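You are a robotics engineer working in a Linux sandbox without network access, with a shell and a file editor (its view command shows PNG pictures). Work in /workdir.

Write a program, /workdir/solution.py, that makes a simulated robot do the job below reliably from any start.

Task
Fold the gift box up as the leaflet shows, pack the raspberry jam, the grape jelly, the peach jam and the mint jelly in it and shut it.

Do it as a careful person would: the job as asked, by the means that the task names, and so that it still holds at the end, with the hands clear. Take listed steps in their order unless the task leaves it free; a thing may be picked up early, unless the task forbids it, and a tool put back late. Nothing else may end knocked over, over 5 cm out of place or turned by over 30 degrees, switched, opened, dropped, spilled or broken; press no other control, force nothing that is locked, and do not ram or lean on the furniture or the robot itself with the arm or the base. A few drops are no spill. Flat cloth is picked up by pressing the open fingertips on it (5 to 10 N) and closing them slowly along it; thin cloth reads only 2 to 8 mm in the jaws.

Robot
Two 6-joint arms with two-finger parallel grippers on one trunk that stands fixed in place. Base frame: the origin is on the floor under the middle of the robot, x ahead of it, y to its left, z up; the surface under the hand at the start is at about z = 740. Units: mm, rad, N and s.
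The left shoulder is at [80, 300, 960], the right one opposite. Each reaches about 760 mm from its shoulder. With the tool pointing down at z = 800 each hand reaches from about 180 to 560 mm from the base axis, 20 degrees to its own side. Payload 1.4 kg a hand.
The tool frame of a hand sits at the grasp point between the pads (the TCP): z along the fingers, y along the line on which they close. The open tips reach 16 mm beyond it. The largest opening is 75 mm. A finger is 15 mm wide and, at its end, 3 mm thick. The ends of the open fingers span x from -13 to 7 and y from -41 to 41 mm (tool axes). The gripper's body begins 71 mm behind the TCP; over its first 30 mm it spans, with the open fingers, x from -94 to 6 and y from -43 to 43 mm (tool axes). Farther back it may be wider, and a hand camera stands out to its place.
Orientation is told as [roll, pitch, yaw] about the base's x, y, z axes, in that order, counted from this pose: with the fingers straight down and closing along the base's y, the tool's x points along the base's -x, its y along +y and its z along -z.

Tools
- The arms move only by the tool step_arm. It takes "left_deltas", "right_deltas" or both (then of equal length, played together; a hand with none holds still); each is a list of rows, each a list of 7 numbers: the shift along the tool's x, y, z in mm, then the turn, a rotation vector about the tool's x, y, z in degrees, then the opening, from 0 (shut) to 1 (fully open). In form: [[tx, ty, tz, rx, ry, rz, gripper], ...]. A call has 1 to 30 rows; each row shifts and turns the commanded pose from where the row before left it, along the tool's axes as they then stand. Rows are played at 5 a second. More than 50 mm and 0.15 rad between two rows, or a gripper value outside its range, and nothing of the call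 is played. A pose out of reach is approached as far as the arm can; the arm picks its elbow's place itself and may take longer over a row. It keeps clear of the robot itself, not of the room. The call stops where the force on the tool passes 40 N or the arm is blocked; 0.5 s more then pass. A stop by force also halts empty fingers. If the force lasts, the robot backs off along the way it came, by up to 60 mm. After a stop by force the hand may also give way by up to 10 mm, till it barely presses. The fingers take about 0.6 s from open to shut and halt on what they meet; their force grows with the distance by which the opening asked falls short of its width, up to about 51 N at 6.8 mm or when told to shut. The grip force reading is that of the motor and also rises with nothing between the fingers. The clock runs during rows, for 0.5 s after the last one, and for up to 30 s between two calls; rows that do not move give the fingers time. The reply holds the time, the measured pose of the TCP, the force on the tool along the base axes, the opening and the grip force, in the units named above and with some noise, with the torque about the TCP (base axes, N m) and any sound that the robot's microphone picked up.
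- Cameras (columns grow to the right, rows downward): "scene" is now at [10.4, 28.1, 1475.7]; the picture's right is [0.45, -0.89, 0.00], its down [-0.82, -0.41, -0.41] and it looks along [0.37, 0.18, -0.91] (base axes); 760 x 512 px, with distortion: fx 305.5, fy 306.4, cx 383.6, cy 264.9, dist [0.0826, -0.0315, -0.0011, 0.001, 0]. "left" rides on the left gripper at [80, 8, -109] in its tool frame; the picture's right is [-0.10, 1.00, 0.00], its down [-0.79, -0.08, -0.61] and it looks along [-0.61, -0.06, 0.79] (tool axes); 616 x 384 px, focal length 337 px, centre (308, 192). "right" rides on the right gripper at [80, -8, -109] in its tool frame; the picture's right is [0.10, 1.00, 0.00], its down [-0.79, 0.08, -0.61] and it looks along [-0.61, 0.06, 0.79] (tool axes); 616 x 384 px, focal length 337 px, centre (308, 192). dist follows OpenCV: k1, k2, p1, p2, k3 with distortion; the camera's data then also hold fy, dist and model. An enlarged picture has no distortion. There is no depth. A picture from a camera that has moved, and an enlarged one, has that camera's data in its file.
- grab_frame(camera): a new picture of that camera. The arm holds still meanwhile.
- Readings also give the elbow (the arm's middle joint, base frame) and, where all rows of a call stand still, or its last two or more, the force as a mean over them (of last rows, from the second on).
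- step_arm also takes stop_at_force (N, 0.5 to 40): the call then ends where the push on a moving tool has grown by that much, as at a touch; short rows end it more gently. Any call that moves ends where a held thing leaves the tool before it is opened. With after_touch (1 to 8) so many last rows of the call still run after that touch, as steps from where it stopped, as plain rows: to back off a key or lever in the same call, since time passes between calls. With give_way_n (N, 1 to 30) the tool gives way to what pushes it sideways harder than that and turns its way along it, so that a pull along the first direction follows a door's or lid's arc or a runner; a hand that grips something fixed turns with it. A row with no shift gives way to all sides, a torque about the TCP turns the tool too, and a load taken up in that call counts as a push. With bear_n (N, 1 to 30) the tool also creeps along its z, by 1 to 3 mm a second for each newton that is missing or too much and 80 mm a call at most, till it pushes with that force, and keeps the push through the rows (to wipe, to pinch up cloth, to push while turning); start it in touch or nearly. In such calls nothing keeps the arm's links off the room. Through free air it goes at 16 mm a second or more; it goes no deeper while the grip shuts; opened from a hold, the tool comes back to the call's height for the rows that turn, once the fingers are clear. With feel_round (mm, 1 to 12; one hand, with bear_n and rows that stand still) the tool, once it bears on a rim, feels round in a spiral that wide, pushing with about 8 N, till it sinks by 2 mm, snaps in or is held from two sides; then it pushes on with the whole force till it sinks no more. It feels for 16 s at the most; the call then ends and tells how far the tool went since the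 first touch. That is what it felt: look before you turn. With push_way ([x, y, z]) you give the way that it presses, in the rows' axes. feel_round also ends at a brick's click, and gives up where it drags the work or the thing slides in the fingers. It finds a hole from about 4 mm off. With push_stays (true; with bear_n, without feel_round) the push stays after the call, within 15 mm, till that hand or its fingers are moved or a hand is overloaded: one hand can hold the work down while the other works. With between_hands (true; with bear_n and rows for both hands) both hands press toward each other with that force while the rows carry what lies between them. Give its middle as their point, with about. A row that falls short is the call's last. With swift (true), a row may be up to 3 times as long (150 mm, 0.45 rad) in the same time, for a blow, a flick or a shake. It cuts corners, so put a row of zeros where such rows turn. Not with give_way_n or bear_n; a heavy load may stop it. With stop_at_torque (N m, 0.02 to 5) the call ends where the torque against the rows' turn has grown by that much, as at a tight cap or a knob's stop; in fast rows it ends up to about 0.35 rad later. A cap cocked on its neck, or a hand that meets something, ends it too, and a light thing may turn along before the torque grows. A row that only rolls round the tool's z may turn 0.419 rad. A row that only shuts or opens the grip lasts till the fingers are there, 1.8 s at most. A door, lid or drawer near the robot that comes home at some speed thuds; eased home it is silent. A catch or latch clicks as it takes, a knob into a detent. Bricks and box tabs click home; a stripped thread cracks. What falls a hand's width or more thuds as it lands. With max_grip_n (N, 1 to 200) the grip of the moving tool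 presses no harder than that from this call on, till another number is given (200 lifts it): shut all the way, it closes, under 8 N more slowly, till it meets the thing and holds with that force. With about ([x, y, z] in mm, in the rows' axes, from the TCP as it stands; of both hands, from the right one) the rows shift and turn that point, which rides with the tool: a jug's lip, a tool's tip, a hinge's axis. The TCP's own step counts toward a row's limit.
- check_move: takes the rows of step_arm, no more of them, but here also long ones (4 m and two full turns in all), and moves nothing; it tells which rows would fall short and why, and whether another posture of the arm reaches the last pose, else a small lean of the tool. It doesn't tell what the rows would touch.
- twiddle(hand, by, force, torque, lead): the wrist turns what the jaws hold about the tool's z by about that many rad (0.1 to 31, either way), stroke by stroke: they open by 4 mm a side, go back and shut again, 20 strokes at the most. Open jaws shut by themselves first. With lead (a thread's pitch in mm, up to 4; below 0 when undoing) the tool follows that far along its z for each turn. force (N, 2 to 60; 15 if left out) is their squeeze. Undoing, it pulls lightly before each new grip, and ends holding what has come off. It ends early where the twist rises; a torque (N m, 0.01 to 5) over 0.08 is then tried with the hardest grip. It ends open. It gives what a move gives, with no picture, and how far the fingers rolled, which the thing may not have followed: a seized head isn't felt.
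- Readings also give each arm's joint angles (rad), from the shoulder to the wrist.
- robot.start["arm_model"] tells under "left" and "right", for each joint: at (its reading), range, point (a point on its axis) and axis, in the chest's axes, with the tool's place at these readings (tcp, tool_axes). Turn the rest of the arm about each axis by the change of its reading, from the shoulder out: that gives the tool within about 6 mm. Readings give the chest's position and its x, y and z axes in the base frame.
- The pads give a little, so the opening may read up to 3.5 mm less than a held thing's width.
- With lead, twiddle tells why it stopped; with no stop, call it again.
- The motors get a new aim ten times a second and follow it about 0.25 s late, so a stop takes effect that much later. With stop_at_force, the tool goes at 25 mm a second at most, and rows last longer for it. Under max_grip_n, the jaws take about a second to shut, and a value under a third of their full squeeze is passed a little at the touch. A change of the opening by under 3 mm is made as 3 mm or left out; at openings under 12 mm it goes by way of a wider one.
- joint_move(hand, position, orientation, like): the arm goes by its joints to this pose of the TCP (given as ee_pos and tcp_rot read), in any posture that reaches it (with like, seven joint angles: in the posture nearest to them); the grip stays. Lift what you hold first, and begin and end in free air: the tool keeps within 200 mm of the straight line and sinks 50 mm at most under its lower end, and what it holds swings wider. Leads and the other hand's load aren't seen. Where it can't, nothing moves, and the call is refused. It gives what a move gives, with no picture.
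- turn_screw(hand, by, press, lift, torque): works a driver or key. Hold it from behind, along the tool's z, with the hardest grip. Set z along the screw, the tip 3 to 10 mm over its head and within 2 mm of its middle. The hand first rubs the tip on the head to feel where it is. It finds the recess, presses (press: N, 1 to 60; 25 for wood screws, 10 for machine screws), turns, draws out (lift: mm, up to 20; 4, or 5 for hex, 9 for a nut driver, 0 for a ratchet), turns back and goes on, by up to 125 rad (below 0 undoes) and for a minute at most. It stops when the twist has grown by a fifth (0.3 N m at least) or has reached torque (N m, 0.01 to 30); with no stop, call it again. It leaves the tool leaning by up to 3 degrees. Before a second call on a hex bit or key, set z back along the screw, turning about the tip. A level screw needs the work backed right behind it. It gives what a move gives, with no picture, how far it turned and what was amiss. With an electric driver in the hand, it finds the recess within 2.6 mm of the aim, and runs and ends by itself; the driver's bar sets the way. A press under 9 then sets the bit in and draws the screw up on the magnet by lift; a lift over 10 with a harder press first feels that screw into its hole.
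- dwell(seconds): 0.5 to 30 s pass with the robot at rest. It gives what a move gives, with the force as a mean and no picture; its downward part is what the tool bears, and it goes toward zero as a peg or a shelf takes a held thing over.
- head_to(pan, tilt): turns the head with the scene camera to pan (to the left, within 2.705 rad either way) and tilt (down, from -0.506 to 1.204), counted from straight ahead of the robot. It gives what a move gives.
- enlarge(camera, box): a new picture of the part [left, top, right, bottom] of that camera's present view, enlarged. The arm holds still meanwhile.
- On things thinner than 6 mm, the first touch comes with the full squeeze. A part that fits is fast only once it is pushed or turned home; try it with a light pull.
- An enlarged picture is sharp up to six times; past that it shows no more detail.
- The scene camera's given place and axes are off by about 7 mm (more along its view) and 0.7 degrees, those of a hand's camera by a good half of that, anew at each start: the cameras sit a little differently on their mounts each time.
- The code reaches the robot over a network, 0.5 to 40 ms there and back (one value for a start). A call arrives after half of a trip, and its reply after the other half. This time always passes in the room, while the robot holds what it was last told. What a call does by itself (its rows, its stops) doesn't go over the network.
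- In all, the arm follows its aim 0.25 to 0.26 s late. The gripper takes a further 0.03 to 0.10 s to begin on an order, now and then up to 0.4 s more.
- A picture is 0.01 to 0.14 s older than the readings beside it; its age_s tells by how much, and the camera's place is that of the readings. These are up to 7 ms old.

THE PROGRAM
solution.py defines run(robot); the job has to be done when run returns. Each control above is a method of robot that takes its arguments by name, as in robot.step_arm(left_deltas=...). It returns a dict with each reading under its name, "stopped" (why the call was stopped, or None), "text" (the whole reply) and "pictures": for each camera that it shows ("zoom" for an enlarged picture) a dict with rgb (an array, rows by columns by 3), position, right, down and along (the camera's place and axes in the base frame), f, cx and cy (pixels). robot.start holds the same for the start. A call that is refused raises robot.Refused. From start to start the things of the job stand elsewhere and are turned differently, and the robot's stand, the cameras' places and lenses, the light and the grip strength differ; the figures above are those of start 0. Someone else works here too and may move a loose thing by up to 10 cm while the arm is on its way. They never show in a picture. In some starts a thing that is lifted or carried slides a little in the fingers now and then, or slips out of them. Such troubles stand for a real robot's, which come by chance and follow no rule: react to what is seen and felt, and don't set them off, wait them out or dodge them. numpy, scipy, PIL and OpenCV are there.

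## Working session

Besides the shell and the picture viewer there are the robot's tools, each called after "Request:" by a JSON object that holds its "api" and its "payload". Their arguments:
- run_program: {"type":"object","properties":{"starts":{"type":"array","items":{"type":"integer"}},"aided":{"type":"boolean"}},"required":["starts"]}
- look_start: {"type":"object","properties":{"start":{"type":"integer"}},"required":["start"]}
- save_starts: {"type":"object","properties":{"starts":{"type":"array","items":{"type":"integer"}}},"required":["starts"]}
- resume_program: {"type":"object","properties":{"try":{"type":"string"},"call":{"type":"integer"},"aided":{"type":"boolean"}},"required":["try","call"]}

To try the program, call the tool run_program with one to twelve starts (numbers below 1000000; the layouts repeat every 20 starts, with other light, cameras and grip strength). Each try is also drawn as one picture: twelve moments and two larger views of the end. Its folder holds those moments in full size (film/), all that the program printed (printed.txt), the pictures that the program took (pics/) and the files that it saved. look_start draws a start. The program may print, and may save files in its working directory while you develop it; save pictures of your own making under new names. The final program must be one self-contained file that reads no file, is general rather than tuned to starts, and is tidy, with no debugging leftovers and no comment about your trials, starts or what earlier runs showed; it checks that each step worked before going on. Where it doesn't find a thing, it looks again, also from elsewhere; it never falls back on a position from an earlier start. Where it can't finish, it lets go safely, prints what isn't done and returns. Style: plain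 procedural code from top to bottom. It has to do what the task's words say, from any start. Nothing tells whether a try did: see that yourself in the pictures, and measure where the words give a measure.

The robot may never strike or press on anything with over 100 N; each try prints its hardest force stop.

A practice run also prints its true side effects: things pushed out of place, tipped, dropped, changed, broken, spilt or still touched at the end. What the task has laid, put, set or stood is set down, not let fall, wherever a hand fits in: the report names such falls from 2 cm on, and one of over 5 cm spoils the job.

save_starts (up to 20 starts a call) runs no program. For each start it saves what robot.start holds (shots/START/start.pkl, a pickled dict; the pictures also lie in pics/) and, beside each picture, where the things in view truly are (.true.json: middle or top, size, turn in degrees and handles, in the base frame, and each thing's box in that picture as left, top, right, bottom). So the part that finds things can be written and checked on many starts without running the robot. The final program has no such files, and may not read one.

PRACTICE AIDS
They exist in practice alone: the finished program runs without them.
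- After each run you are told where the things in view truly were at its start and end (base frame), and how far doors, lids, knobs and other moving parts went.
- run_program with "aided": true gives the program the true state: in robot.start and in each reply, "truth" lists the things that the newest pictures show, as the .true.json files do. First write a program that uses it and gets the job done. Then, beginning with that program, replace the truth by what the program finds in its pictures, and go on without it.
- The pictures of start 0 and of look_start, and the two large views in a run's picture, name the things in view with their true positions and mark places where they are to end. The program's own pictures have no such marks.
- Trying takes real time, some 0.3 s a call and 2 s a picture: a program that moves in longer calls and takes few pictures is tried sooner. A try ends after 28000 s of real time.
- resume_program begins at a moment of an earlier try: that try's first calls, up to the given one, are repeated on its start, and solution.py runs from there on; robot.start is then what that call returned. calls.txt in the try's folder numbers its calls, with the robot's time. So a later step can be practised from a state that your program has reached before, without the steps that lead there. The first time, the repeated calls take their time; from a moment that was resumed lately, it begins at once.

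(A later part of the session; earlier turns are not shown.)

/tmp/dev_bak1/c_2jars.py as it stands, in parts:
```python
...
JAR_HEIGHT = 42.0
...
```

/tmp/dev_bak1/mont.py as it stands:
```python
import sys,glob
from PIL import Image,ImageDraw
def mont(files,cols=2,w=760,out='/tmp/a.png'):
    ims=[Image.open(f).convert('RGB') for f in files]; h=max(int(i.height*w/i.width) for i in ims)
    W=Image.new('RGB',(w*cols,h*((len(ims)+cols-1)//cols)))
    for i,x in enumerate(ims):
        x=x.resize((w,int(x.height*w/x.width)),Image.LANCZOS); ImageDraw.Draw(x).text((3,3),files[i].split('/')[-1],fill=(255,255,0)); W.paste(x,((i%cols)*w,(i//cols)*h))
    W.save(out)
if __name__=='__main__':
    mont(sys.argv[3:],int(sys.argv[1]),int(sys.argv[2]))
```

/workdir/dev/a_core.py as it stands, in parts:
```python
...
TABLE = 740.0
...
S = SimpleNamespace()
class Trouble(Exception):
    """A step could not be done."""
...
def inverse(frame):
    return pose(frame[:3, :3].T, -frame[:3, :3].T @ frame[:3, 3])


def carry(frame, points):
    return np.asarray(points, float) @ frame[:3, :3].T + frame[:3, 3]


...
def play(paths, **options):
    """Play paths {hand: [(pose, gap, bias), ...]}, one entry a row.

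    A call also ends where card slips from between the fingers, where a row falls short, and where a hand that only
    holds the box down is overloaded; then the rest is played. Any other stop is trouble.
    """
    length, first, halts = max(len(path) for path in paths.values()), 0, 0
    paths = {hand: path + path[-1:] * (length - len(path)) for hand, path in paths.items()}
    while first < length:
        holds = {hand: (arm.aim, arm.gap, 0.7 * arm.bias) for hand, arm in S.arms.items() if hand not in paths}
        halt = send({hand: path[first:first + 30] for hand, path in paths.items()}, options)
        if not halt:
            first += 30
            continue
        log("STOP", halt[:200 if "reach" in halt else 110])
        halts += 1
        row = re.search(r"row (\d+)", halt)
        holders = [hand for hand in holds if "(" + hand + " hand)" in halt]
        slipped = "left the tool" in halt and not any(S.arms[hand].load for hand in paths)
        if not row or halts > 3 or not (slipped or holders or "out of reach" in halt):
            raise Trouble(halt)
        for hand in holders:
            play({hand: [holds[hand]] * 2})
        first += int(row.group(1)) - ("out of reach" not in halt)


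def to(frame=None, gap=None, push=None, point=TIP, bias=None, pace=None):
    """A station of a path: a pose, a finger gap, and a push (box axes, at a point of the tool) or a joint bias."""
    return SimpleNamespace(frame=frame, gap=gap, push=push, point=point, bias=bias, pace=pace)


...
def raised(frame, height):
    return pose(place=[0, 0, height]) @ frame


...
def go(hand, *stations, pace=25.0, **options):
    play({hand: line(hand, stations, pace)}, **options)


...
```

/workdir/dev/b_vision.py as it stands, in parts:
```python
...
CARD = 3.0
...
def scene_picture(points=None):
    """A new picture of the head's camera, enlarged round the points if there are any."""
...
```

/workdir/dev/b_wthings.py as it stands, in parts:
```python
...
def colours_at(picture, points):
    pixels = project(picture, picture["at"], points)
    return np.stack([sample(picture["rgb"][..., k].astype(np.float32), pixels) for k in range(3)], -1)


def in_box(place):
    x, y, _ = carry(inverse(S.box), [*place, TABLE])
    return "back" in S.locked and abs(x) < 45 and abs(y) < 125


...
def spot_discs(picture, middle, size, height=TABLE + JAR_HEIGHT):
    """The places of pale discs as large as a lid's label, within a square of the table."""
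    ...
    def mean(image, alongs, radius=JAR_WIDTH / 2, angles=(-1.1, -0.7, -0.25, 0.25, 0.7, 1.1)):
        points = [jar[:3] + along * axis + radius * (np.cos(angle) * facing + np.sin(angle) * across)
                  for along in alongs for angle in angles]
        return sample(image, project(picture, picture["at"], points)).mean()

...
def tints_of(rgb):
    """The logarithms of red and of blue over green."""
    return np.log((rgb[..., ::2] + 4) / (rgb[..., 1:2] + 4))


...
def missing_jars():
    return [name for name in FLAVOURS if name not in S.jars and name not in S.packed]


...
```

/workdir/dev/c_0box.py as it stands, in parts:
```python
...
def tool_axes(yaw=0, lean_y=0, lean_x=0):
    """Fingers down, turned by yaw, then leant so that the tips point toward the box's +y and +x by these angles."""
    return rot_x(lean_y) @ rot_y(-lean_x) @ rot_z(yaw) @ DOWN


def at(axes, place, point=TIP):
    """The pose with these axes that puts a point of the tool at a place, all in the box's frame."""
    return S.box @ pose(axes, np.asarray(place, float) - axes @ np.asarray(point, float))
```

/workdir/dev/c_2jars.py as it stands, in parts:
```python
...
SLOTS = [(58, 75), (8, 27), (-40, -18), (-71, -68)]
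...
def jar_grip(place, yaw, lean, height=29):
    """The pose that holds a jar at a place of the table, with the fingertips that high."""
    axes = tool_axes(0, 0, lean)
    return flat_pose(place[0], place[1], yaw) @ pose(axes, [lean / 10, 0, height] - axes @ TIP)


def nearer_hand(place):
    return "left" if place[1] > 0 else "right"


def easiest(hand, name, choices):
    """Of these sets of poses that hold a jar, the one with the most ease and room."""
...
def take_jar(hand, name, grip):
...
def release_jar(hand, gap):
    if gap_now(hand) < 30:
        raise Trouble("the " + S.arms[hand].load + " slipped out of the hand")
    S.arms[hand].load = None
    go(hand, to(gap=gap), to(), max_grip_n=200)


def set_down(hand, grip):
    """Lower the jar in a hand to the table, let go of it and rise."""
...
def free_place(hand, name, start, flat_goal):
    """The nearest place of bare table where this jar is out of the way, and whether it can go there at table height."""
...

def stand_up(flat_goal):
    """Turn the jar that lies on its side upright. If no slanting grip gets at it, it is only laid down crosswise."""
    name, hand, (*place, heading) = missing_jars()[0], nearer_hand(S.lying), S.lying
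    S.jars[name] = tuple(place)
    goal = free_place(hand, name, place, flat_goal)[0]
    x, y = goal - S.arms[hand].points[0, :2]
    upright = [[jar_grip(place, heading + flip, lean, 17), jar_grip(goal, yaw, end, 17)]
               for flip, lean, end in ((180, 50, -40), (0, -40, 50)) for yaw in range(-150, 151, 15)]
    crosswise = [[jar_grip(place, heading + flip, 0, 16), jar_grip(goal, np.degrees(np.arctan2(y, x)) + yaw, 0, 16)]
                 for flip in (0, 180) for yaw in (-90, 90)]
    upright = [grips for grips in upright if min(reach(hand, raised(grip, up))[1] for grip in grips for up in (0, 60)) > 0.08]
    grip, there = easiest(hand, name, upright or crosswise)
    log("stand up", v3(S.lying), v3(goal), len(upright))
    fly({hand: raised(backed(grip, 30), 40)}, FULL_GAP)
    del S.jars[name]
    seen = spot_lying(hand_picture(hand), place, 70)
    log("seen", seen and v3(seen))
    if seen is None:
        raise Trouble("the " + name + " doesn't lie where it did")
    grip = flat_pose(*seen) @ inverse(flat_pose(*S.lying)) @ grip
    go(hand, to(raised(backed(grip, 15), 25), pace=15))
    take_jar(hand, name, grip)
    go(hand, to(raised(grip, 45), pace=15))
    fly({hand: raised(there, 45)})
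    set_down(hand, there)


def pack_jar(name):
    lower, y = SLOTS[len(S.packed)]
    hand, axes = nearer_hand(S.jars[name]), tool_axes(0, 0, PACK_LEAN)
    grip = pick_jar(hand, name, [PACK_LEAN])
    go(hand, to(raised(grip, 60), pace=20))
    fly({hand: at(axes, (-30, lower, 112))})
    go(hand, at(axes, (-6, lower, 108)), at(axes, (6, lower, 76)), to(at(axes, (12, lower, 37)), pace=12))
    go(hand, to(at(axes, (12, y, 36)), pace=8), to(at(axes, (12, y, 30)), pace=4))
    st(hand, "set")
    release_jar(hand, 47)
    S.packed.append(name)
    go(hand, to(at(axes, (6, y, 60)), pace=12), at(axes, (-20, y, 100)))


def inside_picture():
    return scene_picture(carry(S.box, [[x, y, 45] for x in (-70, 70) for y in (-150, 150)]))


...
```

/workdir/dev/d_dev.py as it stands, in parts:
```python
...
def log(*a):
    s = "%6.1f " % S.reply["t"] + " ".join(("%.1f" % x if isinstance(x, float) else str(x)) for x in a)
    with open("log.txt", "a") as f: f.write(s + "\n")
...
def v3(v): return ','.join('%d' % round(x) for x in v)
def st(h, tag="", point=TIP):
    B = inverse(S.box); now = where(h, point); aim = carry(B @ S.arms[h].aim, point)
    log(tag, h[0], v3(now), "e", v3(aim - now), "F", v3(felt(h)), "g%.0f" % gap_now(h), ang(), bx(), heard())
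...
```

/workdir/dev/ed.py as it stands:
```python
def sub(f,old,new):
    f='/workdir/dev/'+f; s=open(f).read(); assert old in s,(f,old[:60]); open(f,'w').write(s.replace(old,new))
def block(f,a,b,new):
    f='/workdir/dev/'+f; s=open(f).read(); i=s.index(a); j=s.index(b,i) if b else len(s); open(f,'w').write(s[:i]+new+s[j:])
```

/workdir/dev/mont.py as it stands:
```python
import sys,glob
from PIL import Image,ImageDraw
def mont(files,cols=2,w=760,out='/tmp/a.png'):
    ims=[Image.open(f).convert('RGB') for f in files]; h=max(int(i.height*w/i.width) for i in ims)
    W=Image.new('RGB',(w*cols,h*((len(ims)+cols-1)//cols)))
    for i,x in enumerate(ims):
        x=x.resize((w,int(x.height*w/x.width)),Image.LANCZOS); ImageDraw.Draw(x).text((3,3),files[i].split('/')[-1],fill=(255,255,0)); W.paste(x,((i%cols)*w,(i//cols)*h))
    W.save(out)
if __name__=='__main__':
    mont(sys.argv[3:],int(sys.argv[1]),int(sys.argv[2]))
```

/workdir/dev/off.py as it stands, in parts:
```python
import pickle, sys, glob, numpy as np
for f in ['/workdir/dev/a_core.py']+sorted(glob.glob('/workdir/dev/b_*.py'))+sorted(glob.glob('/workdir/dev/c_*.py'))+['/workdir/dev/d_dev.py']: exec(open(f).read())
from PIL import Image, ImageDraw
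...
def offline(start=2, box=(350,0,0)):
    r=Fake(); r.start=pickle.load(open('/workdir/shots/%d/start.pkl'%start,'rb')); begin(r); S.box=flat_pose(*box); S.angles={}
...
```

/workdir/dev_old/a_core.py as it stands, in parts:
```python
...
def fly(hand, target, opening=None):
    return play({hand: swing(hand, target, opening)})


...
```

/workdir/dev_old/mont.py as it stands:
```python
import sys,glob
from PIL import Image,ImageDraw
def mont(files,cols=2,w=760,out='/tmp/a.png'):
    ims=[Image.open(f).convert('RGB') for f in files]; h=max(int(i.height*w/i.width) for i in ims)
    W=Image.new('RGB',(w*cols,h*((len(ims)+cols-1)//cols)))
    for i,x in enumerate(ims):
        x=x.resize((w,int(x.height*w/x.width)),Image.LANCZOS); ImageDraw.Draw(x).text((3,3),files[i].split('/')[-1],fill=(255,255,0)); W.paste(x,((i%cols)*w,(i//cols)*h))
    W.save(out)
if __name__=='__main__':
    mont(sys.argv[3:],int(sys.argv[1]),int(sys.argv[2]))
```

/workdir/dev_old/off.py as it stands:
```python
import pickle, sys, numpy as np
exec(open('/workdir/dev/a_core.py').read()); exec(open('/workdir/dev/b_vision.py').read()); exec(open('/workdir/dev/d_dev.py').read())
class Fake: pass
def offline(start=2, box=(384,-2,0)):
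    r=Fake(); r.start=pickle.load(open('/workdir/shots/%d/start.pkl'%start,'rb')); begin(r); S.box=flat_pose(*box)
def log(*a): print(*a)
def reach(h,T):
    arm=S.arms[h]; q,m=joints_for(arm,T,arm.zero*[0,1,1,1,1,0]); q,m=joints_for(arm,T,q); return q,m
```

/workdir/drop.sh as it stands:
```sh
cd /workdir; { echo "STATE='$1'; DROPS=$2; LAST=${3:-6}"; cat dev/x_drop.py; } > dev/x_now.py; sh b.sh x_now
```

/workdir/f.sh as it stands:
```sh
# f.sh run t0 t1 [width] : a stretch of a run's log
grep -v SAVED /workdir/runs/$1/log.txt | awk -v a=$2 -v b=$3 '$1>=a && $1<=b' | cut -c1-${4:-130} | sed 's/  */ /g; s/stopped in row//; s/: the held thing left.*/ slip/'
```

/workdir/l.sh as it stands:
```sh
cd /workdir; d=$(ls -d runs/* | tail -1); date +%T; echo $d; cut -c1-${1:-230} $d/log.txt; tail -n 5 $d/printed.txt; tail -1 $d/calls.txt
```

```bash
cd /workdir && sh f.sh 065_start88 631 680 150; echo; sh f.sh 065_start73 250 285 150; cat > /tmp/t.py <<'EOF'
exec(open('/workdir/dev/off.py').read())
offline(2,(400,0,0))
hand='right'
for place in [(330,-460),(430,-460),(540,-320),(500,-310),(450,-320),(600,-350),(540,-460),(620,-260),(600,-500)]:
    x,y=np.array(place)-S.arms[hand].points[0,:2]; base=np.degrees(np.arctan2(y,x))
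    out=[]
    for rel in range(-180,180,15):
        h=base+rel
        out.append(max(min(reach(hand,raised(jar_grip(place,h+flip,lean,17),up))[1] for up in (0,60)) for flip,lean in ((180,50),(0,-40))))
    print(place,'%4.0f'%base,' '.join('%3d'%max(-9,round(100*v)) for v in out))
print(' '*16,' '.join('%3d'%r for r in range(-180,180,15)))
EOF
python3 /tmp/t.py
```

```text
 631.3 LOOK 409,-6,1 true 404,-4,1 LT=83(94) RT=83(94) RI=97(86) front=90 back=90
 631.3 packed ['r'] ['12,71']
 631.3 jars {'g': '604,236', 'm': '443,-466', 'p': '543,-404'} None
 631.3 ===== pack all the jars 1
 634.8 sight g 604,236 600,236
 636.0 sight g 600,236 597,237
 640.0 jar l 196,238,27 e 0,2,0 F 0,-1,0 g42 
 641.3 STOP  4 (left hand) slip
 641.3 TROUBLE  4 (left hand) slip
 652.2 LOOK 409,-6,1 true 404,-4,1 LT=83(94) RT=83(94) RI=97(86) front=90 back=90
 652.2 packed ['r'] ['12,71']
 652.2 jars {'g': '618,230', 'm': '443,-466', 'p': '543,-404'} None
 652.2 ===== pack all the jars 2
 655.7 sight g 618,230 614,230
 656.9 sight g 614,230 612,232
 660.9 jar l 210,237,27 e 0,-1,0 F 0,-1,1 g42 
 669.8 set l 16,23,38 e -4,4,-8 F -3,-1,9 g42 
 675.7 LOOK 408,-6,1 true 404,-4,1 lid=-1 LT=83(94) RT=83(94) RI=97(86) front=90 back=90
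 675.7 packed ['r', 'g'] ['17,25']
 675.7 jars {'m': '443,-466', 'p': '543,-404'} None
 675.7 ===== pack all the jars 3
 678.8 sight p 543,-404 543,-404
 680.0 sight p 543,-404 541,-405

 251.7 deep l -43,112,2 e 11,-2,1 F -7,-1,24 g27 
 252.8 over l -43,112,2 e 11,-2,1 F -3,0,17 g26 front=76 
 252.8 over r -41,-114,2 e 10,4,1 F -1,-1,19 g26 
 254.2 over l -44,113,3 e 13,-3,0 F -4,1,13 g19 front=91 
 254.2 over r -40,-114,3 e 10,4,0 F 0,1,16 g19 
 255.6 over l -42,113,3 e 11,-3,0 F -6,-2,10 g12 front=107 
 255.6 over r -42,-115,3 e 11,5,0 F -4,0,13 g12 
 256.7 over l -39,115,7 e 8,-5,-5 F -7,-9,23 g11 front=115 BOX 343,-4,-1 
 256.7 over r -39,-116,7 e 9,6,-4 F -6,5,24 g11 
 258.9 STOP  3 (left hand) slip
 259.9 STOP  1 (left hand) slip
 260.8 STOP  1 (right hand) slip
 262.4 STOP  1 (right hand) slip
 262.4 TROUBLE  1 (right hand) slip
 265.0 MISS left 6.7 [ 0.4 1. 1.3 1.5 0.9 -1.3]
 265.0 MISS left 6.6 [ 0.4 1. 1.3 1.5 0.9 -1.3]
 265.0 MISS left 6.6 [ 0.4 1. 1.3 1.5 0.9 -1.3]
 273.9 LOOK 376,-26,10 true 381,-35,10 front=72
 273.9 LOOK 376,-26,10 true 381,-35,10 front=72
 273.9 ===== slide the blank straight 0
 282.1 grip r -46,-29,16 e 0,-1,-1 F 0,0,0 g2 front=72 BOX 382,-35,10 
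(330, -460)  -31  -9  -9  -9  -9  14  38  59  37  18   2  -9  -9  -9  -9  -9   2  18  37  59  38  13  -9  -9  -9
(430, -460)  -23   0   3  12  26  46  63  43  11  -9  -9  -9  -9  -9  -9  -9  -9  -9  11  43  63  46  26  12   3
(540, -320)   -2  35  38  47  62  71  55  13  -9  -9  -9  -9  -9  -9  -9  -9  -9  -9  -9  13  55  71  62  47  38
(500, -310)   -1  17  20  28  42  64  59  32  -9  -9  -9  -9  -9  -9  -9  -9  -9  -9  -9  32  59  64  42  28  20
(450, -320)   -3  -5  -2   6  20  41  64  46  16  -9  -9  -9  -9  -9  -9  -9  -9  -9  16  46  64  41  20   6  -2
(600, -350)   -5  67  70  80  86  72  28  -9  -9  -9  -9  -9  -9  -9  -9  -9  -9  -9  -9  -9  28  72  86  80  70
(540, -460)  -18  48  51  60  76  72  52  -9  -9  -9  -9  -9  -9  -9  -9  -9  -9  -9  -9  -9  52  72  76  60  51
(620, -260)    4  77  80  91  86  68  -9  -9  -9  -9  -9  -9  -9  -9  -9  -9  -9  -9  -9  -9  -9  68  86  91  80
(600, -500)  -20  86  89 100  87  53  -9  -9  -9  -9  -9  -9  -9  -9  -9  -9  -9  -9  -9  -9  -9  53  87 100  89
                 -180 -165 -150 -135 -120 -105 -90 -75 -60 -45 -30 -15   0  15  30  45  60  75  90 105 120 135 150 165
```

```bash
cd /workdir && cat > /tmp/e.py <<'EOF'
exec(open('/workdir/dev/ed.py').read())
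sub('a_core.py','''        halts += 1
        row = re.search(r"row (\\d+)", halt)
''','''        row = re.search(r"row (\\d+)", halt)
''')
sub('a_core.py','''        if not row or halts > 3 or not''','''        halts += not slipped
        if not row or halts > 3 or not''')
block('c_2jars.py','def stand_up(','    grip, there = easiest(hand, name, upright or crosswise)','''def stand_up(flat_goal):
    """Turn the jar that lies on its side upright. If no slanting grip gets at it, it is only laid down so that one will."""
    name, hand, (*place, heading) = missing_jars()[0], nearer_hand(S.lying), S.lying
    S.jars[name] = tuple(place)
    goal = free_place(hand, name, place, flat_goal)[0]

    def margin(*grips):
        return min(reach(hand, raised(grip, up))[1] for grip in grips for up in (0, 60))

    upright = [[jar_grip(place, heading + flip, lean, 17), jar_grip(goal, yaw, end, 17)]
               for flip, lean, end in ((180, 50, -40), (0, -40, 50)) for yaw in range(-150, 151, 15)]
    upright = [grips for grips in upright if margin(*grips) > 0.08]
    headings = [max(range(first, first + 180, 10), key=lambda yaw: margin(jar_grip(goal, yaw, -40, 17))) for first in (0, 180)]
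    crosswise = [[jar_grip(place, heading + flip, 0, 16), jar_grip(goal, yaw + flip, 0, 16)] for flip in (0, 180) for yaw in headings]
''')
sub('c_2jars.py','''    go(hand, at(axes, (-6, lower, 108)), at(axes, (6, lower, 76)), to(at(axes, (12, lower, 37)), pace=12))
    go(hand, to(at(axes, (12, y, 36)), pace=8), to(at(axes, (12, y, 30)), pace=4))
    st(hand, "set")
    release_jar(hand, 47)
    S.packed.append(name)
''','''    go(hand, at(axes, (-6, lower, 108)), at(axes, (6, lower, 76)), to(at(axes, (12, lower, 37)), pace=12))
    S.packed.append(name)
    go(hand, to(at(axes, (12, y, 36)), pace=8), to(at(axes, (12, y, 30)), pace=4))
    st(hand, "set")
    release_jar(hand, 47)
''')
block('c_2jars.py','def inside_picture(',None,'''def look_inside():
    """A picture of the open box, and where along and across it there are the lids of upright jars."""
    picture = scene_picture(carry(S.box, [[x, y, 45] for x in (-70, 70) for y in (-150, 150)]))
    discs = spot_discs(picture, S.box[:2, 3], 125, TABLE + CARD + JAR_HEIGHT)
    return picture, [carry(inverse(S.box), disc)[:2] for disc in discs if in_box(disc[:2])]


def check_packed():
    """The jar that went in last counts as packed only if it stands upright and leaves room for the next one and the flaps."""
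    if S.packed:
        slot, lids = SLOTS[len(S.packed) - 1][1], look_inside()[1]
        log("packed", [name[0] for name in S.packed], [v3(lid) for lid in lids])
        if not any(x > -10 and -12 < y - slot < 26 for x, y in lids):
            S.packed.pop()


def spot_astray():
    """Where in the box there is a jar beside the packed ones, and up to which y there is room for a finger beside it."""
    picture, lids = look_inside()
    lids = sorted(lids, key=lambda lid: -lid[1])
    last = lids[:len(S.packed)][-1][1] if S.packed and lids else 135
    points = np.array([(x, y, 34) for x in range(-26, 35, 2) for y in np.arange(-108, last - 28, 2)]).reshape(-1, 3)
    red, blue = tints_of(colours_at(picture, carry(S.box, points))).T
    points = points[(red < 0.05) | (red > 0.42) | (blue > -0.2), :2]
    near = np.abs(points[:, None, 1] - points[:, 1]) < 22
    log("astray", near.sum(1).max(initial=0), [v3(lid) for lid in lids])
    if len(lids) > len(S.packed):
        x, y = lids[-1]
    elif near.sum(1).max(initial=0) >= 60:
        x, y = np.percentile(points[near[near.sum(1).argmax()]], [4, 96], axis=0).mean(0)
    else:
        raise Trouble("a jar isn't to be seen")
    return np.clip(x, -17, 17), y, (y + last) / 2 - 1.5 if S.packed else 108


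def take_out(name):
    """Lift a jar that isn't in its slot out of the box, however it lies, and put it on the table.

    The fingers go down in front of it, where the gap to the next jar is wider.
    """
    x, y, room = spot_astray()
    left, right = min(y + 33, room), max(y - 33, -108)
    hand, lean, y = nearer_hand((x, y)), np.interp(x, [-17, 12], [15, 40]), (left + right) / 2
    axes, start = tool_axes(0, 0, lean), carry(S.box, [x, y, 0])[:2]
    goal = free_place(hand, name, start, S.box)[0]
    there = easiest(hand, name, [[jar_grip(goal, yaw, lean, 20)] for yaw in range(-90, 91, 15)])[0]
    over, grip = at(axes, (x / 2 - 8, y, 104)), at(axes, (x + lean / 10, y, 20 + CARD))
    log("take out", v3([x, y, left, right]))
    fly({hand: over}, left - right)
    go(hand, to(at(axes, (x - lean / 2, y, 58)), pace=15), to(at(axes, (x - lean / 2, y, 40)), pace=6), to(grip, pace=6))
    st(hand, "astray")
    take_jar(hand, name, grip)
    go(hand, to(at(axes, (x / 2 + 3, y, 60)), pace=10), to(over, pace=15))
    fly({hand: raised(there, 50)})
    set_down(hand, there)
''')
EOF
python3 /tmp/e.py && sh drop.sh 065_start82/pack_all_the_jars1 "[('p',2,0.3),('m',2,0.5)]" && grep -h "packed \[" runs/065_*/log.txt | awk '{print NF-3, $NF}' | tr '\n' ' '
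```

```text
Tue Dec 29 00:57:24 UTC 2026
1 ['13,74'] 2 ['7,27'] 3 ['12,-20'] 4 ['12,-69'] 1 ['13,74'] 2 ['13,25'] 3 ['5,-16'] 4 ['13,-71'] 1 ['15,71'] 2 ['6,25'] 3 ['11,-18'] 4 ['11,-67'] 1 ['6,76'] 2 ['11,25'] 3 ['9,-20'] 4 ['8,-68'] 1 ['12,73'] 2 ['13,28'] 3 ['6,-19'] 4 ['12,-67'] 1 ['10,72'] 2 ['10,25'] 3 ['14,-20'] 4 ['18,-70'] 1 ['10,74'] 2 ['6,26'] 3 ['6,-19'] 4 ['9,-68'] 1 ['12,71'] 1 ['12,71'] 2 ['17,25'] 3 ['10,-18'] 4 ['6,-66'] 1 ['8,75'] 2 ['12,25'] 3 ['10,-19'] 4 ['8,-69'] 1 ['5,74'] 2 ['8,26'] 3 ['8,-21'] 4 ['18,-68'] 1 ['11,76'] 2 ['10,25'] 3 ['11,-18'] 4 ['12,-68'] 1 ['11,75'] 2 ['8,22'] 3 ['12,-21'] 4 ['13,-66'] 
```

Request:
{"api": "resume_program", "payload": {"try": "065_start82", "call": 406, "aided": true}}

```text
start 82: the program ran to its end; ended at 905 s after 225 calls; force stops 0; side effects: none; picture: runs/067_start82/film.png
truly, at the start (base frame, mm): gift box middle [384.0, -2.0, 741.0], turned -88.0 degrees; raspberry jam middle [479.0, 220.0, 761.0], turned -178.0 degrees; gift box inside top [388.0, -2.0, 743.0], turned -88.0 degrees; grape jelly middle [597.0, 288.0, 761.0], turned 22.0 degrees; peach jam middle [460.0, -335.0, 761.0], turned -1.0 degrees; mint jelly middle [593.0, -352.0, 761.0], turned -43.0 degrees; gift box right front ear middle [316.0, -142.0, 741.0], turned to -0.0 degrees (shut 90.0, open 0.0); gift box right outer wall middle [388.0, -158.0, 741.0], turned to -0.0 degrees (shut 90.0, open 0.0); gift box right wall top middle [389.0, -194.0, 741.0], turned to -0.0 degrees (shut 90.0, open 0.0); gift box right inner wall middle [390.0, -229.0, 741.0], turned to -0.0 degrees (shut 90.0, open 0.0); gift box front wall middle [310.0, -4.0, 741.0], turned to -0.0 degrees (shut 90.0,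 open 0.0); gift box right back ear middle [460.0, -138.0, 741.0], turned to 0.0 degrees (shut 90.0, open 0.0); gift box back wall middle [458.0, 0.0, 741.0], turned to -0.0 degrees (shut 90.0, open 0.0); gift box left inner wall middle [377.0, 224.0, 741.0], turned to -0.0 degrees (shut 90.0, open 0.0); gift box right lid wing middle [532.0, -133.0, 741.0], turned to 0.0 degrees (shut 90.0, open 0.0); gift box left wall top middle [378.0, 190.0, 741.0], turned to -0.0 degrees (shut 90.0, open 0.0)
truly, at the end (base frame, mm): gift box middle [400.0, -6.0, 741.0], turned -88.0 degrees; raspberry jam middle [411.0, 73.0, 764.0], turned -174.0 degrees; gift box inside top [404.0, -5.0, 743.0], turned -88.0 degrees; grape jelly middle [412.0, 22.0, 764.0], turned 22.0 degrees; peach jam middle [499.0, -455.0, 761.0], turned -16.0 degrees; mint jelly middle [607.0, -359.0, 761.0], turned -41.0 degrees; gift box right lid wing middle [448.0, -139.0, 845.0], turned to -0.0 degrees (shut 90.0, open 0.0); gift box right wall top middle [404.0, -126.0, 806.0], turned to 91.9 degrees (shut 90.0, open 0.0); gift box left lid wing middle [440.0, 131.0, 845.0], turned to 1.2 degrees (shut 90.0, open 0.0); gift box left wall top middle [397.0, 115.0, 806.0], turned to 93.3 degrees (shut 90.0, open 0.0); gift box right outer wall middle [404.0, -129.0, 774.0], turned to 89.6 degrees (shut 90.0, open 0.0); gift box right inner wall middle [404.0, -122.0, 775.0], turned to 87.5 degrees (shut 90.0, open 0.0); gift box left outer wall middle [397.0, 118.0, 774.0], turned to 89.6 degrees (shut 90.0, open 0.0); gift box right back ear middle [428.0, -125.0, 773.0], turned to 89.3 degrees (shut 90.0, open 0.0); gift box left inner wall middle [397.0, 111.0, 774.0], turned to 86.0 degrees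 (shut 90.0, open 0.0)
truly, parts that move: gift box right front ear turns from 90 (shut) to 0 (open) degrees: -0 at the start, -0 to 89.3 on the way, 89.3 at the end; gift box right outer wall turns from 90 (shut) to 0 (open) degrees: -0 at the start, -0 to 89.6 on the way, 89.6 at the end; gift box right wall top turns from 90 (shut) to 0 (open) degrees: -0 at the start, -0 to 92 on the way, 91.9 at the end; gift box right inner wall turns from 90 (shut) to 0 (open) degrees: -0 at the start, -0 to 87.5 on the way, 87.5 at the end; gift box front wall turns from 90 (shut) to 0 (open) degrees: -0 at the start, -0 to 90.1 on the way, 89.1 at the end; gift box right back ear turns from 90 (shut) to 0 (open) degrees: 0 at the start, 0 to 89.3 on the way, 89.3 at the end; gift box back wall turns from 90 (shut) to 0 (open) degrees: -0 at the start, -0 to 89.3 on the way, 88.9 at the end; gift box left inner wall turns from 90 (shut) to 0 (open) degrees: -0 at the start, -0 to 86 on the way, 86 at the end
Stopped: couldn't pack all the jars
Not done: pack the jars
```

```bash
cd /workdir && cat > m.sh <<'EOF'
cd /workdir; sh l.sh ${1:-150} | grep -vE "SAVED|LOOK| sight | packed | jars \{" | sed "s/'//g; s/  */ /g"
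EOF
sh m.sh
```

```text
01:04:25
runs/067_start82
 589.5 [(raspb, 413,75,764, 0), (grape, 413,24,764, 0), (peach, 493,-454,761, 0), (mint , 593,-352,761, 0)]
 589.5 ===== pack all the jars 0
 601.8 jar r 40,-381,29 e -1,1,-2 F 0,-1,-1 g42 back=89 front=90 RBE=89 RI=87 RO=90 RT=92 BOX 400,-4,1 
 607.7 STAGED DROP r -31,-41,113 e 1,1,-1 F 0,-1,0 g52 LT=93 
 607.7 TROUBLE staged drop
 625.8 [(raspb, 413,75,764, 0), (grape, 413,23,764, 0), (peach, 389,-46,765, 90), (mint , 593,-352,761, 0)]
 625.8 ===== pack all the jars 1
 625.8 astray 228 [14,79, 13,27]
 625.8 take out -10,-41,-9,-74
 633.3 astray r -19,-43,20 e 11,1,3 F -1,0,1 g65 back=88 LI=86 lid=-3 RFE=89 
 636.1 jar r -17,-40,17 e 9,-1,4 F 0,1,2 g42 
 650.6 [(raspb, 411,73,764, 0), (grape, 412,22,764, 0), (peach, 503,-461,762, 90), (mint , 593,-352,761, 0)]
 650.6 ===== pack all the jars 2
 650.6 stand up 504,-465,0 500,-460 0
 655.7 seen 506,-466,354
 661.0 jar r 92,-459,14 e -2,-1,0 F 0,1,0 g43 LO=90 BOX 400,-6,2 
 672.6 [(raspb, 411,73,764, 0), (grape, 412,22,764, 0), (peach, 497,-455,762, 90), (mint , 593,-352,761, 0)]
 672.6 ===== pack all the jars 3
 672.6 stand up 499,-456,75 500,-460 18
 679.6 seen 497,-429,288
 679.6 MISS right 23.6 [-0.1 1.2 0.8 1.5 2.4 2. ]
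 679.6 MISS right 88.3 [-0.1 1.4 0.4 1.5 2.3 2. ]
 679.6 TROUBLE the right arm cant reach there
 688.2 [(raspb, 411,73,764, 0), (grape, 412,22,764, 0), (peach, 497,-455,762, 90), (mint , 593,-352,761, 0)]
 688.2 ===== pack all the jars 4
 688.2 stand up 499,-456,75 500,-460 18
 694.8 seen 510,-427,249
 704.3 jar r 98,-418,15 e -1,1,0 F 0,-1,2 g41 
 722.3 [(raspb, 411,73,764, 0), (grape, 412,22,764, 0), (peach, 496,-456,761, 180), (mint , 593,-352,761, 0)]
 722.3 ===== pack all the jars 5
 722.3 stand up 476,-435,117 490,-460 6
 728.3 seen None
 728.3 TROUBLE the peach jam doesnt lie where it did
 735.5 [(raspb, 411,73,764, 0), (grape, 412,22,764, 0), (peach, 496,-456,761, 180), (mint , 593,-352,761, 0)]
 735.5 ===== pack all the jars 6
 735.5 stand up 479,-442,141 490,-460 6
 740.7 seen None
 740.7 TROUBLE the peach jam doesnt lie where it did
 747.5 [(raspb, 411,73,764, 0), (grape, 412,22,764, 0), (peach, 496,-456,761, 180), (mint , 593,-352,761, 0)]
 747.5 ===== pack all the jars 7
 747.5 stand up 479,-435,111 500,-460 6
 754.0 seen 499,-447,216
 761.6 jar r 86,-438,14 e 1,0,1 F 0,0,0 g42 
 778.1 [(raspb, 411,73,764, 0), (grape, 412,22,764, 0), (peach, 495,-456,762, 90), (mint , 593,-352,761, 0)]
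 778.1 ===== pack all the jars 8
 778.1 stand up 498,-458,60 500,-460 0
 783.0 seen 497,-463,66
 788.2 jar r 83,-457,19 e -2,0,-5 F 1,1,3 g44 
 797.6 [(raspb, 411,73,764, 0), (grape, 412,22,764, 0), (peach, 492,-452,762, 90), (mint , 593,-352,761, 0)]
 797.6 ===== pack all the jars 9
 797.6 stand up 493,-455,66 500,-460 12
 803.2 seen 498,-458,45
 803.2 MISS right 12.7 [-0. 1.3 0.6 1.5 2.2 -1. ]
 803.2 MISS right 40.3 [-0. 1.6 0.4 1.5 2.1 -0.9]
 803.2 TROUBLE the right arm cant reach there
 805.3 MISS right 8.8 [ 0. 1.1 0.7 1.5 2.2 -1.1]
 805.3 MISS right 19.7 [ 0. 1.1 0.7 1.5 2.2 -1.1]
 805.3 MISS right 19.5 [ 0. 1.1 0.7 1.5 2.2 -1.1]
 810.2 [(raspb, 411,73,764, 0), (grape, 412,22,764, 0), (peach, 492,-452,762, 90), (mint , 593,-352,761, 0)]
 810.2 ===== pack all the jars 10
 810.2 stand up 493,-455,66 500,-460 12
 815.1 seen 498,-456,75
 821.0 jar r 95,-455,42 e -14,1,-27 F -3,6,28 g0 
 821.0 TROUBLE the peach jam isnt in the hand
 828.0 [(raspb, 411,73,764, 0), (grape, 412,22,764, 0), (peach, 499,-455,761, 90), (mint , 607,-359,761, 0)]
 828.0 ===== pack all the jars 11
 828.0 stand up 503,-455,75 500,-460 18
 834.9 seen 502,-426,285
 834.9 MISS right 35.3 [-0.1 1.2 0.7 1.5 2.4 2. ]
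 834.9 MISS right 85.5 [-0.1 1.5 0.4 1.5 2.3 2. ]
 834.9 TROUBLE the right arm cant reach there
 843.3 [(raspb, 411,73,764, 0), (grape, 412,22,764, 0), (peach, 499,-455,761, 90), (mint , 607,-359,761, 0)]
 843.3 ===== pack all the jars 12
 843.3 stand up 503,-455,75 500,-460 18
 850.2 seen 501,-433,285
 850.2 MISS right 34.7 [-0.1 1.2 0.7 1.5 2.4 2. ]
 850.2 MISS right 85.3 [-0.1 1.5 0.4 1.5 2.3 2. ]
 850.2 TROUBLE the right arm cant reach there
 858.6 [(raspb, 411,73,764, 0), (grape, 412,22,764, 0), (peach, 499,-455,761, 90), (mint , 607,-359,761, 0)]
 858.6 ===== pack all the jars 13
 858.6 stand up 503,-455,75 500,-460 18
 865.5 seen 503,-426,282
 865.5 MISS right 37.9 [-0.1 1.2 0.7 1.5 2.3 2. ]
 865.5 MISS right 85.8 [-0.1 1.5 0.4 1.5 2.3 2. ]
 865.5 TROUBLE the right arm cant reach there
 874.0 [(raspb, 411,73,764, 0), (grape, 412,22,764, 0), (peach, 499,-455,761, 90), (mint , 607,-359,761, 0)]
 874.0 ===== pack all the jars 14
 874.0 stand up 503,-455,75 500,-460 18
 881.0 seen 504,-426,279
 881.0 MISS right 34.8 [-0.1 1.2 0.7 1.5 2.4 2. ]
 881.0 MISS right 85.5 [-0.1 1.5 0.4 1.5 2.3 2. ]
 881.0 TROUBLE the right arm cant reach there
 889.6 [(raspb, 411,73,764, 0), (grape, 412,22,764, 0), (peach, 499,-455,761, 90), (mint , 607,-359,761, 0)]
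 889.6 ===== pack all the jars 15
 889.6 stand up 503,-455,75 500,-460 18
 896.3 seen 502,-427,285
 896.3 MISS right 35.2 [-0.1 1.2 0.7 1.5 2.4 2. ]
 896.3 MISS right 85.5 [-0.1 1.5 0.4 1.5 2.3 2. ]
 896.3 TROUBLE the right arm cant reach there
 904.8 [(raspb, 411,73,764, 0), (grape, 412,22,764, 0), (peach, 499,-455,761, 90), (mint , 607,-359,761, 0)]
Stopped: couldnt pack all the jars
Not done: pack the jars
631 905.3 s enlarge
```

```bash
cd /workdir && cat dev/lytest.py; ls runs/067_start82/pics | grep -E "right" | grep png | tr '\n' ' '; grep -E "grab_frame" runs/067_start82/calls.txt | tail -32 | tr '\n' ';'
```

```text
exec(open('/workdir/dev/off.py').read())
def show(p,jar,z=TABLE,size=210):
    im=Image.fromarray(p['rgb']); c=project(p,p['at'],[jar[0],jar[1],z+21.5]); r=55*p['f']/np.linalg.norm(p['at'][:3,3]-[jar[0],jar[1],z])
    sc=size/(2*r); im=im.transform((size,size),Image.AFFINE,(1/sc,0,c[0]-r,0,1/sc,c[1]-r),Image.BICUBIC); D=ImageDraw.Draw(im)
    F=pose(rot_z(jar[2])@rot_y(90),[jar[0],jar[1],z+21.5])
    for a,col in ((21,'cyan'),(-21,'red')): D.polygon([tuple(x) for x in (project(p,p['at'],carry(F,circle(21.5)+[0,0,a]))-c+r)*sc],outline=col)
    return im
def sheet(ims,cols=7):
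    s=ims[0].width; W=Image.new('RGB',(s*min(cols,len(ims)),s*((len(ims)-1)//cols+1))); [W.paste(i,(k%cols*s,k//cols*s)) for k,i in enumerate(ims)]; W.save('/tmp/a.png')
460_right.png 462_right.png 465_right.png 467_right.png 514_right.png 530_right.png 540_right.png 557_right.png 568_right.png 579_right.png 596_right.png 612_right.png 623_right.png 637_right.png 647_right.png 657_right.png 668_right.png 678_right.png 100 124.6 s grab_frame;102 128.1 s grab_frame;104 130.8 s grab_frame;106 133.2 s grab_frame;108 136.8 s grab_frame;110 139.7 s grab_frame;113 144.6 s grab_frame;371 543.6 s grab_frame;373 544.8 s grab_frame;390 568.1 s grab_frame;392 569.3 s grab_frame;411 592.6 s grab_frame;413 593.8 s grab_frame;416 596.8 s grab_frame;418 598.0 s grab_frame;435 619.1 s grab_frame;440 621.8 s grab_frame;446 625.8 s grab_frame;465 655.8 s grab_frame;480 679.7 s grab_frame;490 694.8 s grab_frame;506 728.3 s grab_frame;516 740.7 s grab_frame;527 754.1 s grab_frame;543 783.0 s grab_frame;559 803.2 s grab_frame;570 815.1 s grab_frame;583 834.9 s grab_frame;593 850.2 s grab_frame;603 865.6 s grab_frame;613 881.0 s grab_frame;623 896.3 s grab_frame;
```

```bash
cd /workdir && cat dev/b_vision.py | sed -n 1,150p
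```

```text
# ---------------------------------------------------------------- cameras

# The left half of the flat blank's outline, from the thumb notch round to the tuck flap.
HALF_OUTLINE = [
    (-95.8, 0), (-96.6, 4), (-98.8, 7.4), (-102.2, 9.7), (-106.2, 10.5), (-106.2, 121.3), (-104.5, 121.3),
    (-104, 132.5), (-88.8, 157.5), (-48.8, 157.5), (-45, 154), (-43.3, 154), (-43.3, 189.5), (-39.5, 189.5),
    (-36.3, 258.3), (-9, 258.3), (-8, 261.3), (8, 261.3), (9, 258.3), (36.3, 258.3), (39.5, 189.5), (43.3, 189.5),
    (43.3, 154), (45, 154), (48.8, 157.5), (88.8, 157.5), (104, 132.5), (104.5, 121.3), (109, 121.3), (112.5, 131),
    (120, 143.5), (131, 156), (142.5, 168.5), (160.5, 168.5), (180, 113.3), (186.5, 113.3), (186.5, 108), (224, 108),
    (234, 105.5), (241, 99), (244.5, 90), (245, 84)]
OUTLINE = np.array(HALF_OUTLINE + [(x, -y) for x, y in HALF_OUTLINE[:0:-1]], float)
CARD = 3.0
HEAD_TILT = 1.12
TABLE_TINT = np.array([-0.185, 0, -0.235])
TIP_CORNERS = np.array([[6.2, 39.0, TIP_Z], [6.2, -39.0, TIP_Z]])


def along_outline(corners, step):
    """Points spread along a clockwise outline, and the outward direction at each."""
    points, normals = [], []
    for a, b in zip(corners, np.roll(corners, -1, 0)):
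        count = max(1, int(np.linalg.norm(b - a) / step))
        direction = unit(b - a)
        points += [a + (k + 0.5) / count * (b - a) for k in range(count)]
        normals += [[-direction[1], direction[0]]] * count
    return np.array(points), np.array(normals)


def told_pose(picture):
    return pose(nearest_rotation(np.array([picture["right"], picture["down"], picture["along"]]).T), picture["position"])


def project(picture, camera, points):
    """Pixel coordinates (a pixel's middle is at a half) of points, for a camera at that pose."""
    local = carry(inverse(camera), points)
    depth = np.maximum(local[..., 2], 1.0)
    x, y = local[..., 0] / depth, local[..., 1] / depth
    if picture.get("dist") is not None:
        k1, k2, p1, p2, k3 = picture["dist"]
        r = np.minimum(x * x + y * y, 2.6)
        gain = 1 + r * (k1 + r * (k2 + r * k3))
        x, y = x * gain + 2 * p1 * x * y + p2 * (r + 2 * x * x), y * gain + p1 * (r + 2 * y * y) + 2 * p2 * x * y
    return np.stack([picture["cx"] + picture["f"] * x, picture["cy"] + picture.get("fy", picture["f"]) * y], -1)


def on_level(picture, camera, pixels, height):
    """Where the rays through pixels of an undistorted picture meet a level plane."""
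    pixels = np.asarray(pixels, float)
    rays = np.concatenate([(pixels - [picture["cx"], picture["cy"]]) / picture["f"], np.ones_like(pixels[..., :1])], -1)
    rays = rays @ camera[:3, :3].T
    return camera[:3, 3] + rays * (height - camera[2, 3]) / np.minimum(rays[..., 2:], -1e-3)


def sample(image, pixels, outside=0.0):
    return map_coordinates(image, [pixels[..., 1] - 0.5, pixels[..., 0] - 0.5], order=1, cval=outside)


def redness(picture):
    """Positive on card, negative on the green table, near zero on the robot and the walls."""
    rgb = picture["rgb"].astype(np.float32)
    return cv2.GaussianBlur((rgb[..., 0] - rgb[..., 1]) / (rgb.mean(2) + 10), (0, 0), 0.8)


def colour_gains(picture):
    """The gains that take a camera's colour cast out, judged by the greenest thing in its picture, the table."""
    rgb = cv2.blur(picture["rgb"].astype(np.float32), (7, 7)).reshape(-1, 3)
    tints = np.log((rgb + 2) / (rgb[:, 1:2] + 2))[rgb[:, 1] > 0.4 * np.median(rgb[:, 1])]
    table = np.median(tints[tints[:, 0] < np.percentile(tints[:, 0], 4) + 0.05], axis=0)
    return np.exp(np.clip(TABLE_TINT - table, -0.2, 0.2))


def take_picture(camera, corners=None):
    """A new picture, or an enlarged part of one, without the camera's colour cast."""
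    if corners is None:
        picture = note(S.robot.grab_frame(camera=camera))["pictures"][camera]
    else:
        picture = note(S.robot.enlarge(camera=camera, box=corners))["pictures"]["zoom"]
    return {**picture, "rgb": np.uint8(np.clip(picture["rgb"] * S.gains[camera] + 0.5, 0, 255))}


def hand_eye(arm, fit=None):
    fit = arm.fit if fit is None else fit
    return arm.eye @ pose(turn(np.radians(fit[EYE_TURN])), fit[EYE_SHIFT])


def hand_picture(hand):
    """A new picture of a hand's camera, with the camera's true pose under "at"."""
    picture, arm = take_picture(hand), S.arms[hand]
    if arm.eye is None:
        arm.eye = inverse(read_pose(hand)) @ told_pose(picture)
    picture["at"] = tool_now(hand) @ hand_eye(arm)
    return picture


def scene_picture(points=None):
    """A new picture of the head's camera, enlarged round the points if there are any."""
    if points is None:
        S.wide = picture = take_picture("scene")
    else:
        pixels = project(S.wide, S.wide["at"], points)
        size = np.array(S.wide["rgb"].shape[1::-1], float)
        half = min(max(np.ptp(pixels, axis=0) / size), 1) * size / 2
        middle = np.clip((pixels.min(0) + pixels.max(0)) / 2, half, size - half)
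        picture = take_picture("scene", [int(value) for value in np.r_[middle - half, middle + half]])
    picture["at"] = told_pose(picture) @ S.scene_error
    return picture


def turn_head(pan):
    """Turn the head and return the picture from there."""
    note(S.robot.head_to(pan=pan, tilt=HEAD_TILT))
    return scene_picture()


def from_above(picture, image, xs, ys, height):
    """The image redrawn on a level grid: rows along xs, columns along ys."""
    grid = np.stack(np.meshgrid(xs, ys, [height], indexing="ij"), -1)[:, :, 0]
    pixels = (project(picture, picture["at"], grid) - 0.5).astype(np.float32)
    return cv2.remap(image, pixels[..., 0], pixels[..., 1], cv2.INTER_LINEAR)


def spot_blank(picture):
    """Rough pose of the flat blank anywhere on the table, and how well it matches (0 to 1)."""
    cell = 4.0
    xs, ys = np.arange(-150, 950, cell), np.arange(-750, 750, cell)
    view = np.clip(from_above(picture, redness(picture), xs, ys, TABLE + CARD) / 0.15, -1, 1)
    best = (-1, None)
    for yaw in np.arange(-46, 47, 2.0):
        corners = OUTLINE @ rot_z(yaw)[:2, :2].T / cell + 75
        inside = cv2.fillPoly(np.zeros((151, 151), np.uint8), [np.int32(corners[:, ::-1] * 16)], 1, shift=4)
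        kernel = np.ones((9, 9), np.uint8)
        model = 2.0 * inside - cv2.dilate(inside, kernel) - 0.8 * cv2.erode(inside, kernel)
        score = cv2.matchTemplate(view, model.astype(np.float32), cv2.TM_CCORR) / np.abs(model).sum()
        row, column = np.unravel_index(score.argmax(), score.shape)
        if score.max() > best[0]:
            best = (score.max(), flat_pose(xs[row + 75], ys[column + 75], yaw))
    return best[1], best[0]


def nudged(camera, change):
    """The camera turned about itself (300 units a radian) and shifted."""
    return pose(turn(change[:3] / 300) @ camera[:3, :3], camera[:3, 3] + change[3:])


def fit_camera(picture, camera):
    """Pose of the camera in the flat blank's frame, from a guess. Also how sure it is, and the edge points seen."""
    points, normals = along_outline(OUTLINE, 2.0)
    red = redness(picture)
    rgb = picture["rgb"].astype(np.float32)
```

```bash
cd /workdir/runs/067_start82/pics && python3 /workdir/dev/mont.py 3 420 514_right.png 530_right.png 557_right.png 579_right.png 596_right.png 637_right.png; cat 530_right.json; ls | tail -8; cat 530_right.true.json 2>/dev/null | head -c 600
```

```text
{"position": [527.4, -290.6, 835.6], "right": [0.9831, -0.179, -0.0378], "down": [0.0279, -0.0572, 0.998], "along": [-0.1807, -0.9822, -0.0513], "f": 337.3, "cx": 308.0, "cy": 192.0, "age_s": 0.041}683_zoom.json
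683_zoom.png
684_zoom.json
684_zoom.png
685_zoom.json
685_zoom.png
686_zoom.json
686_zoom.png
```

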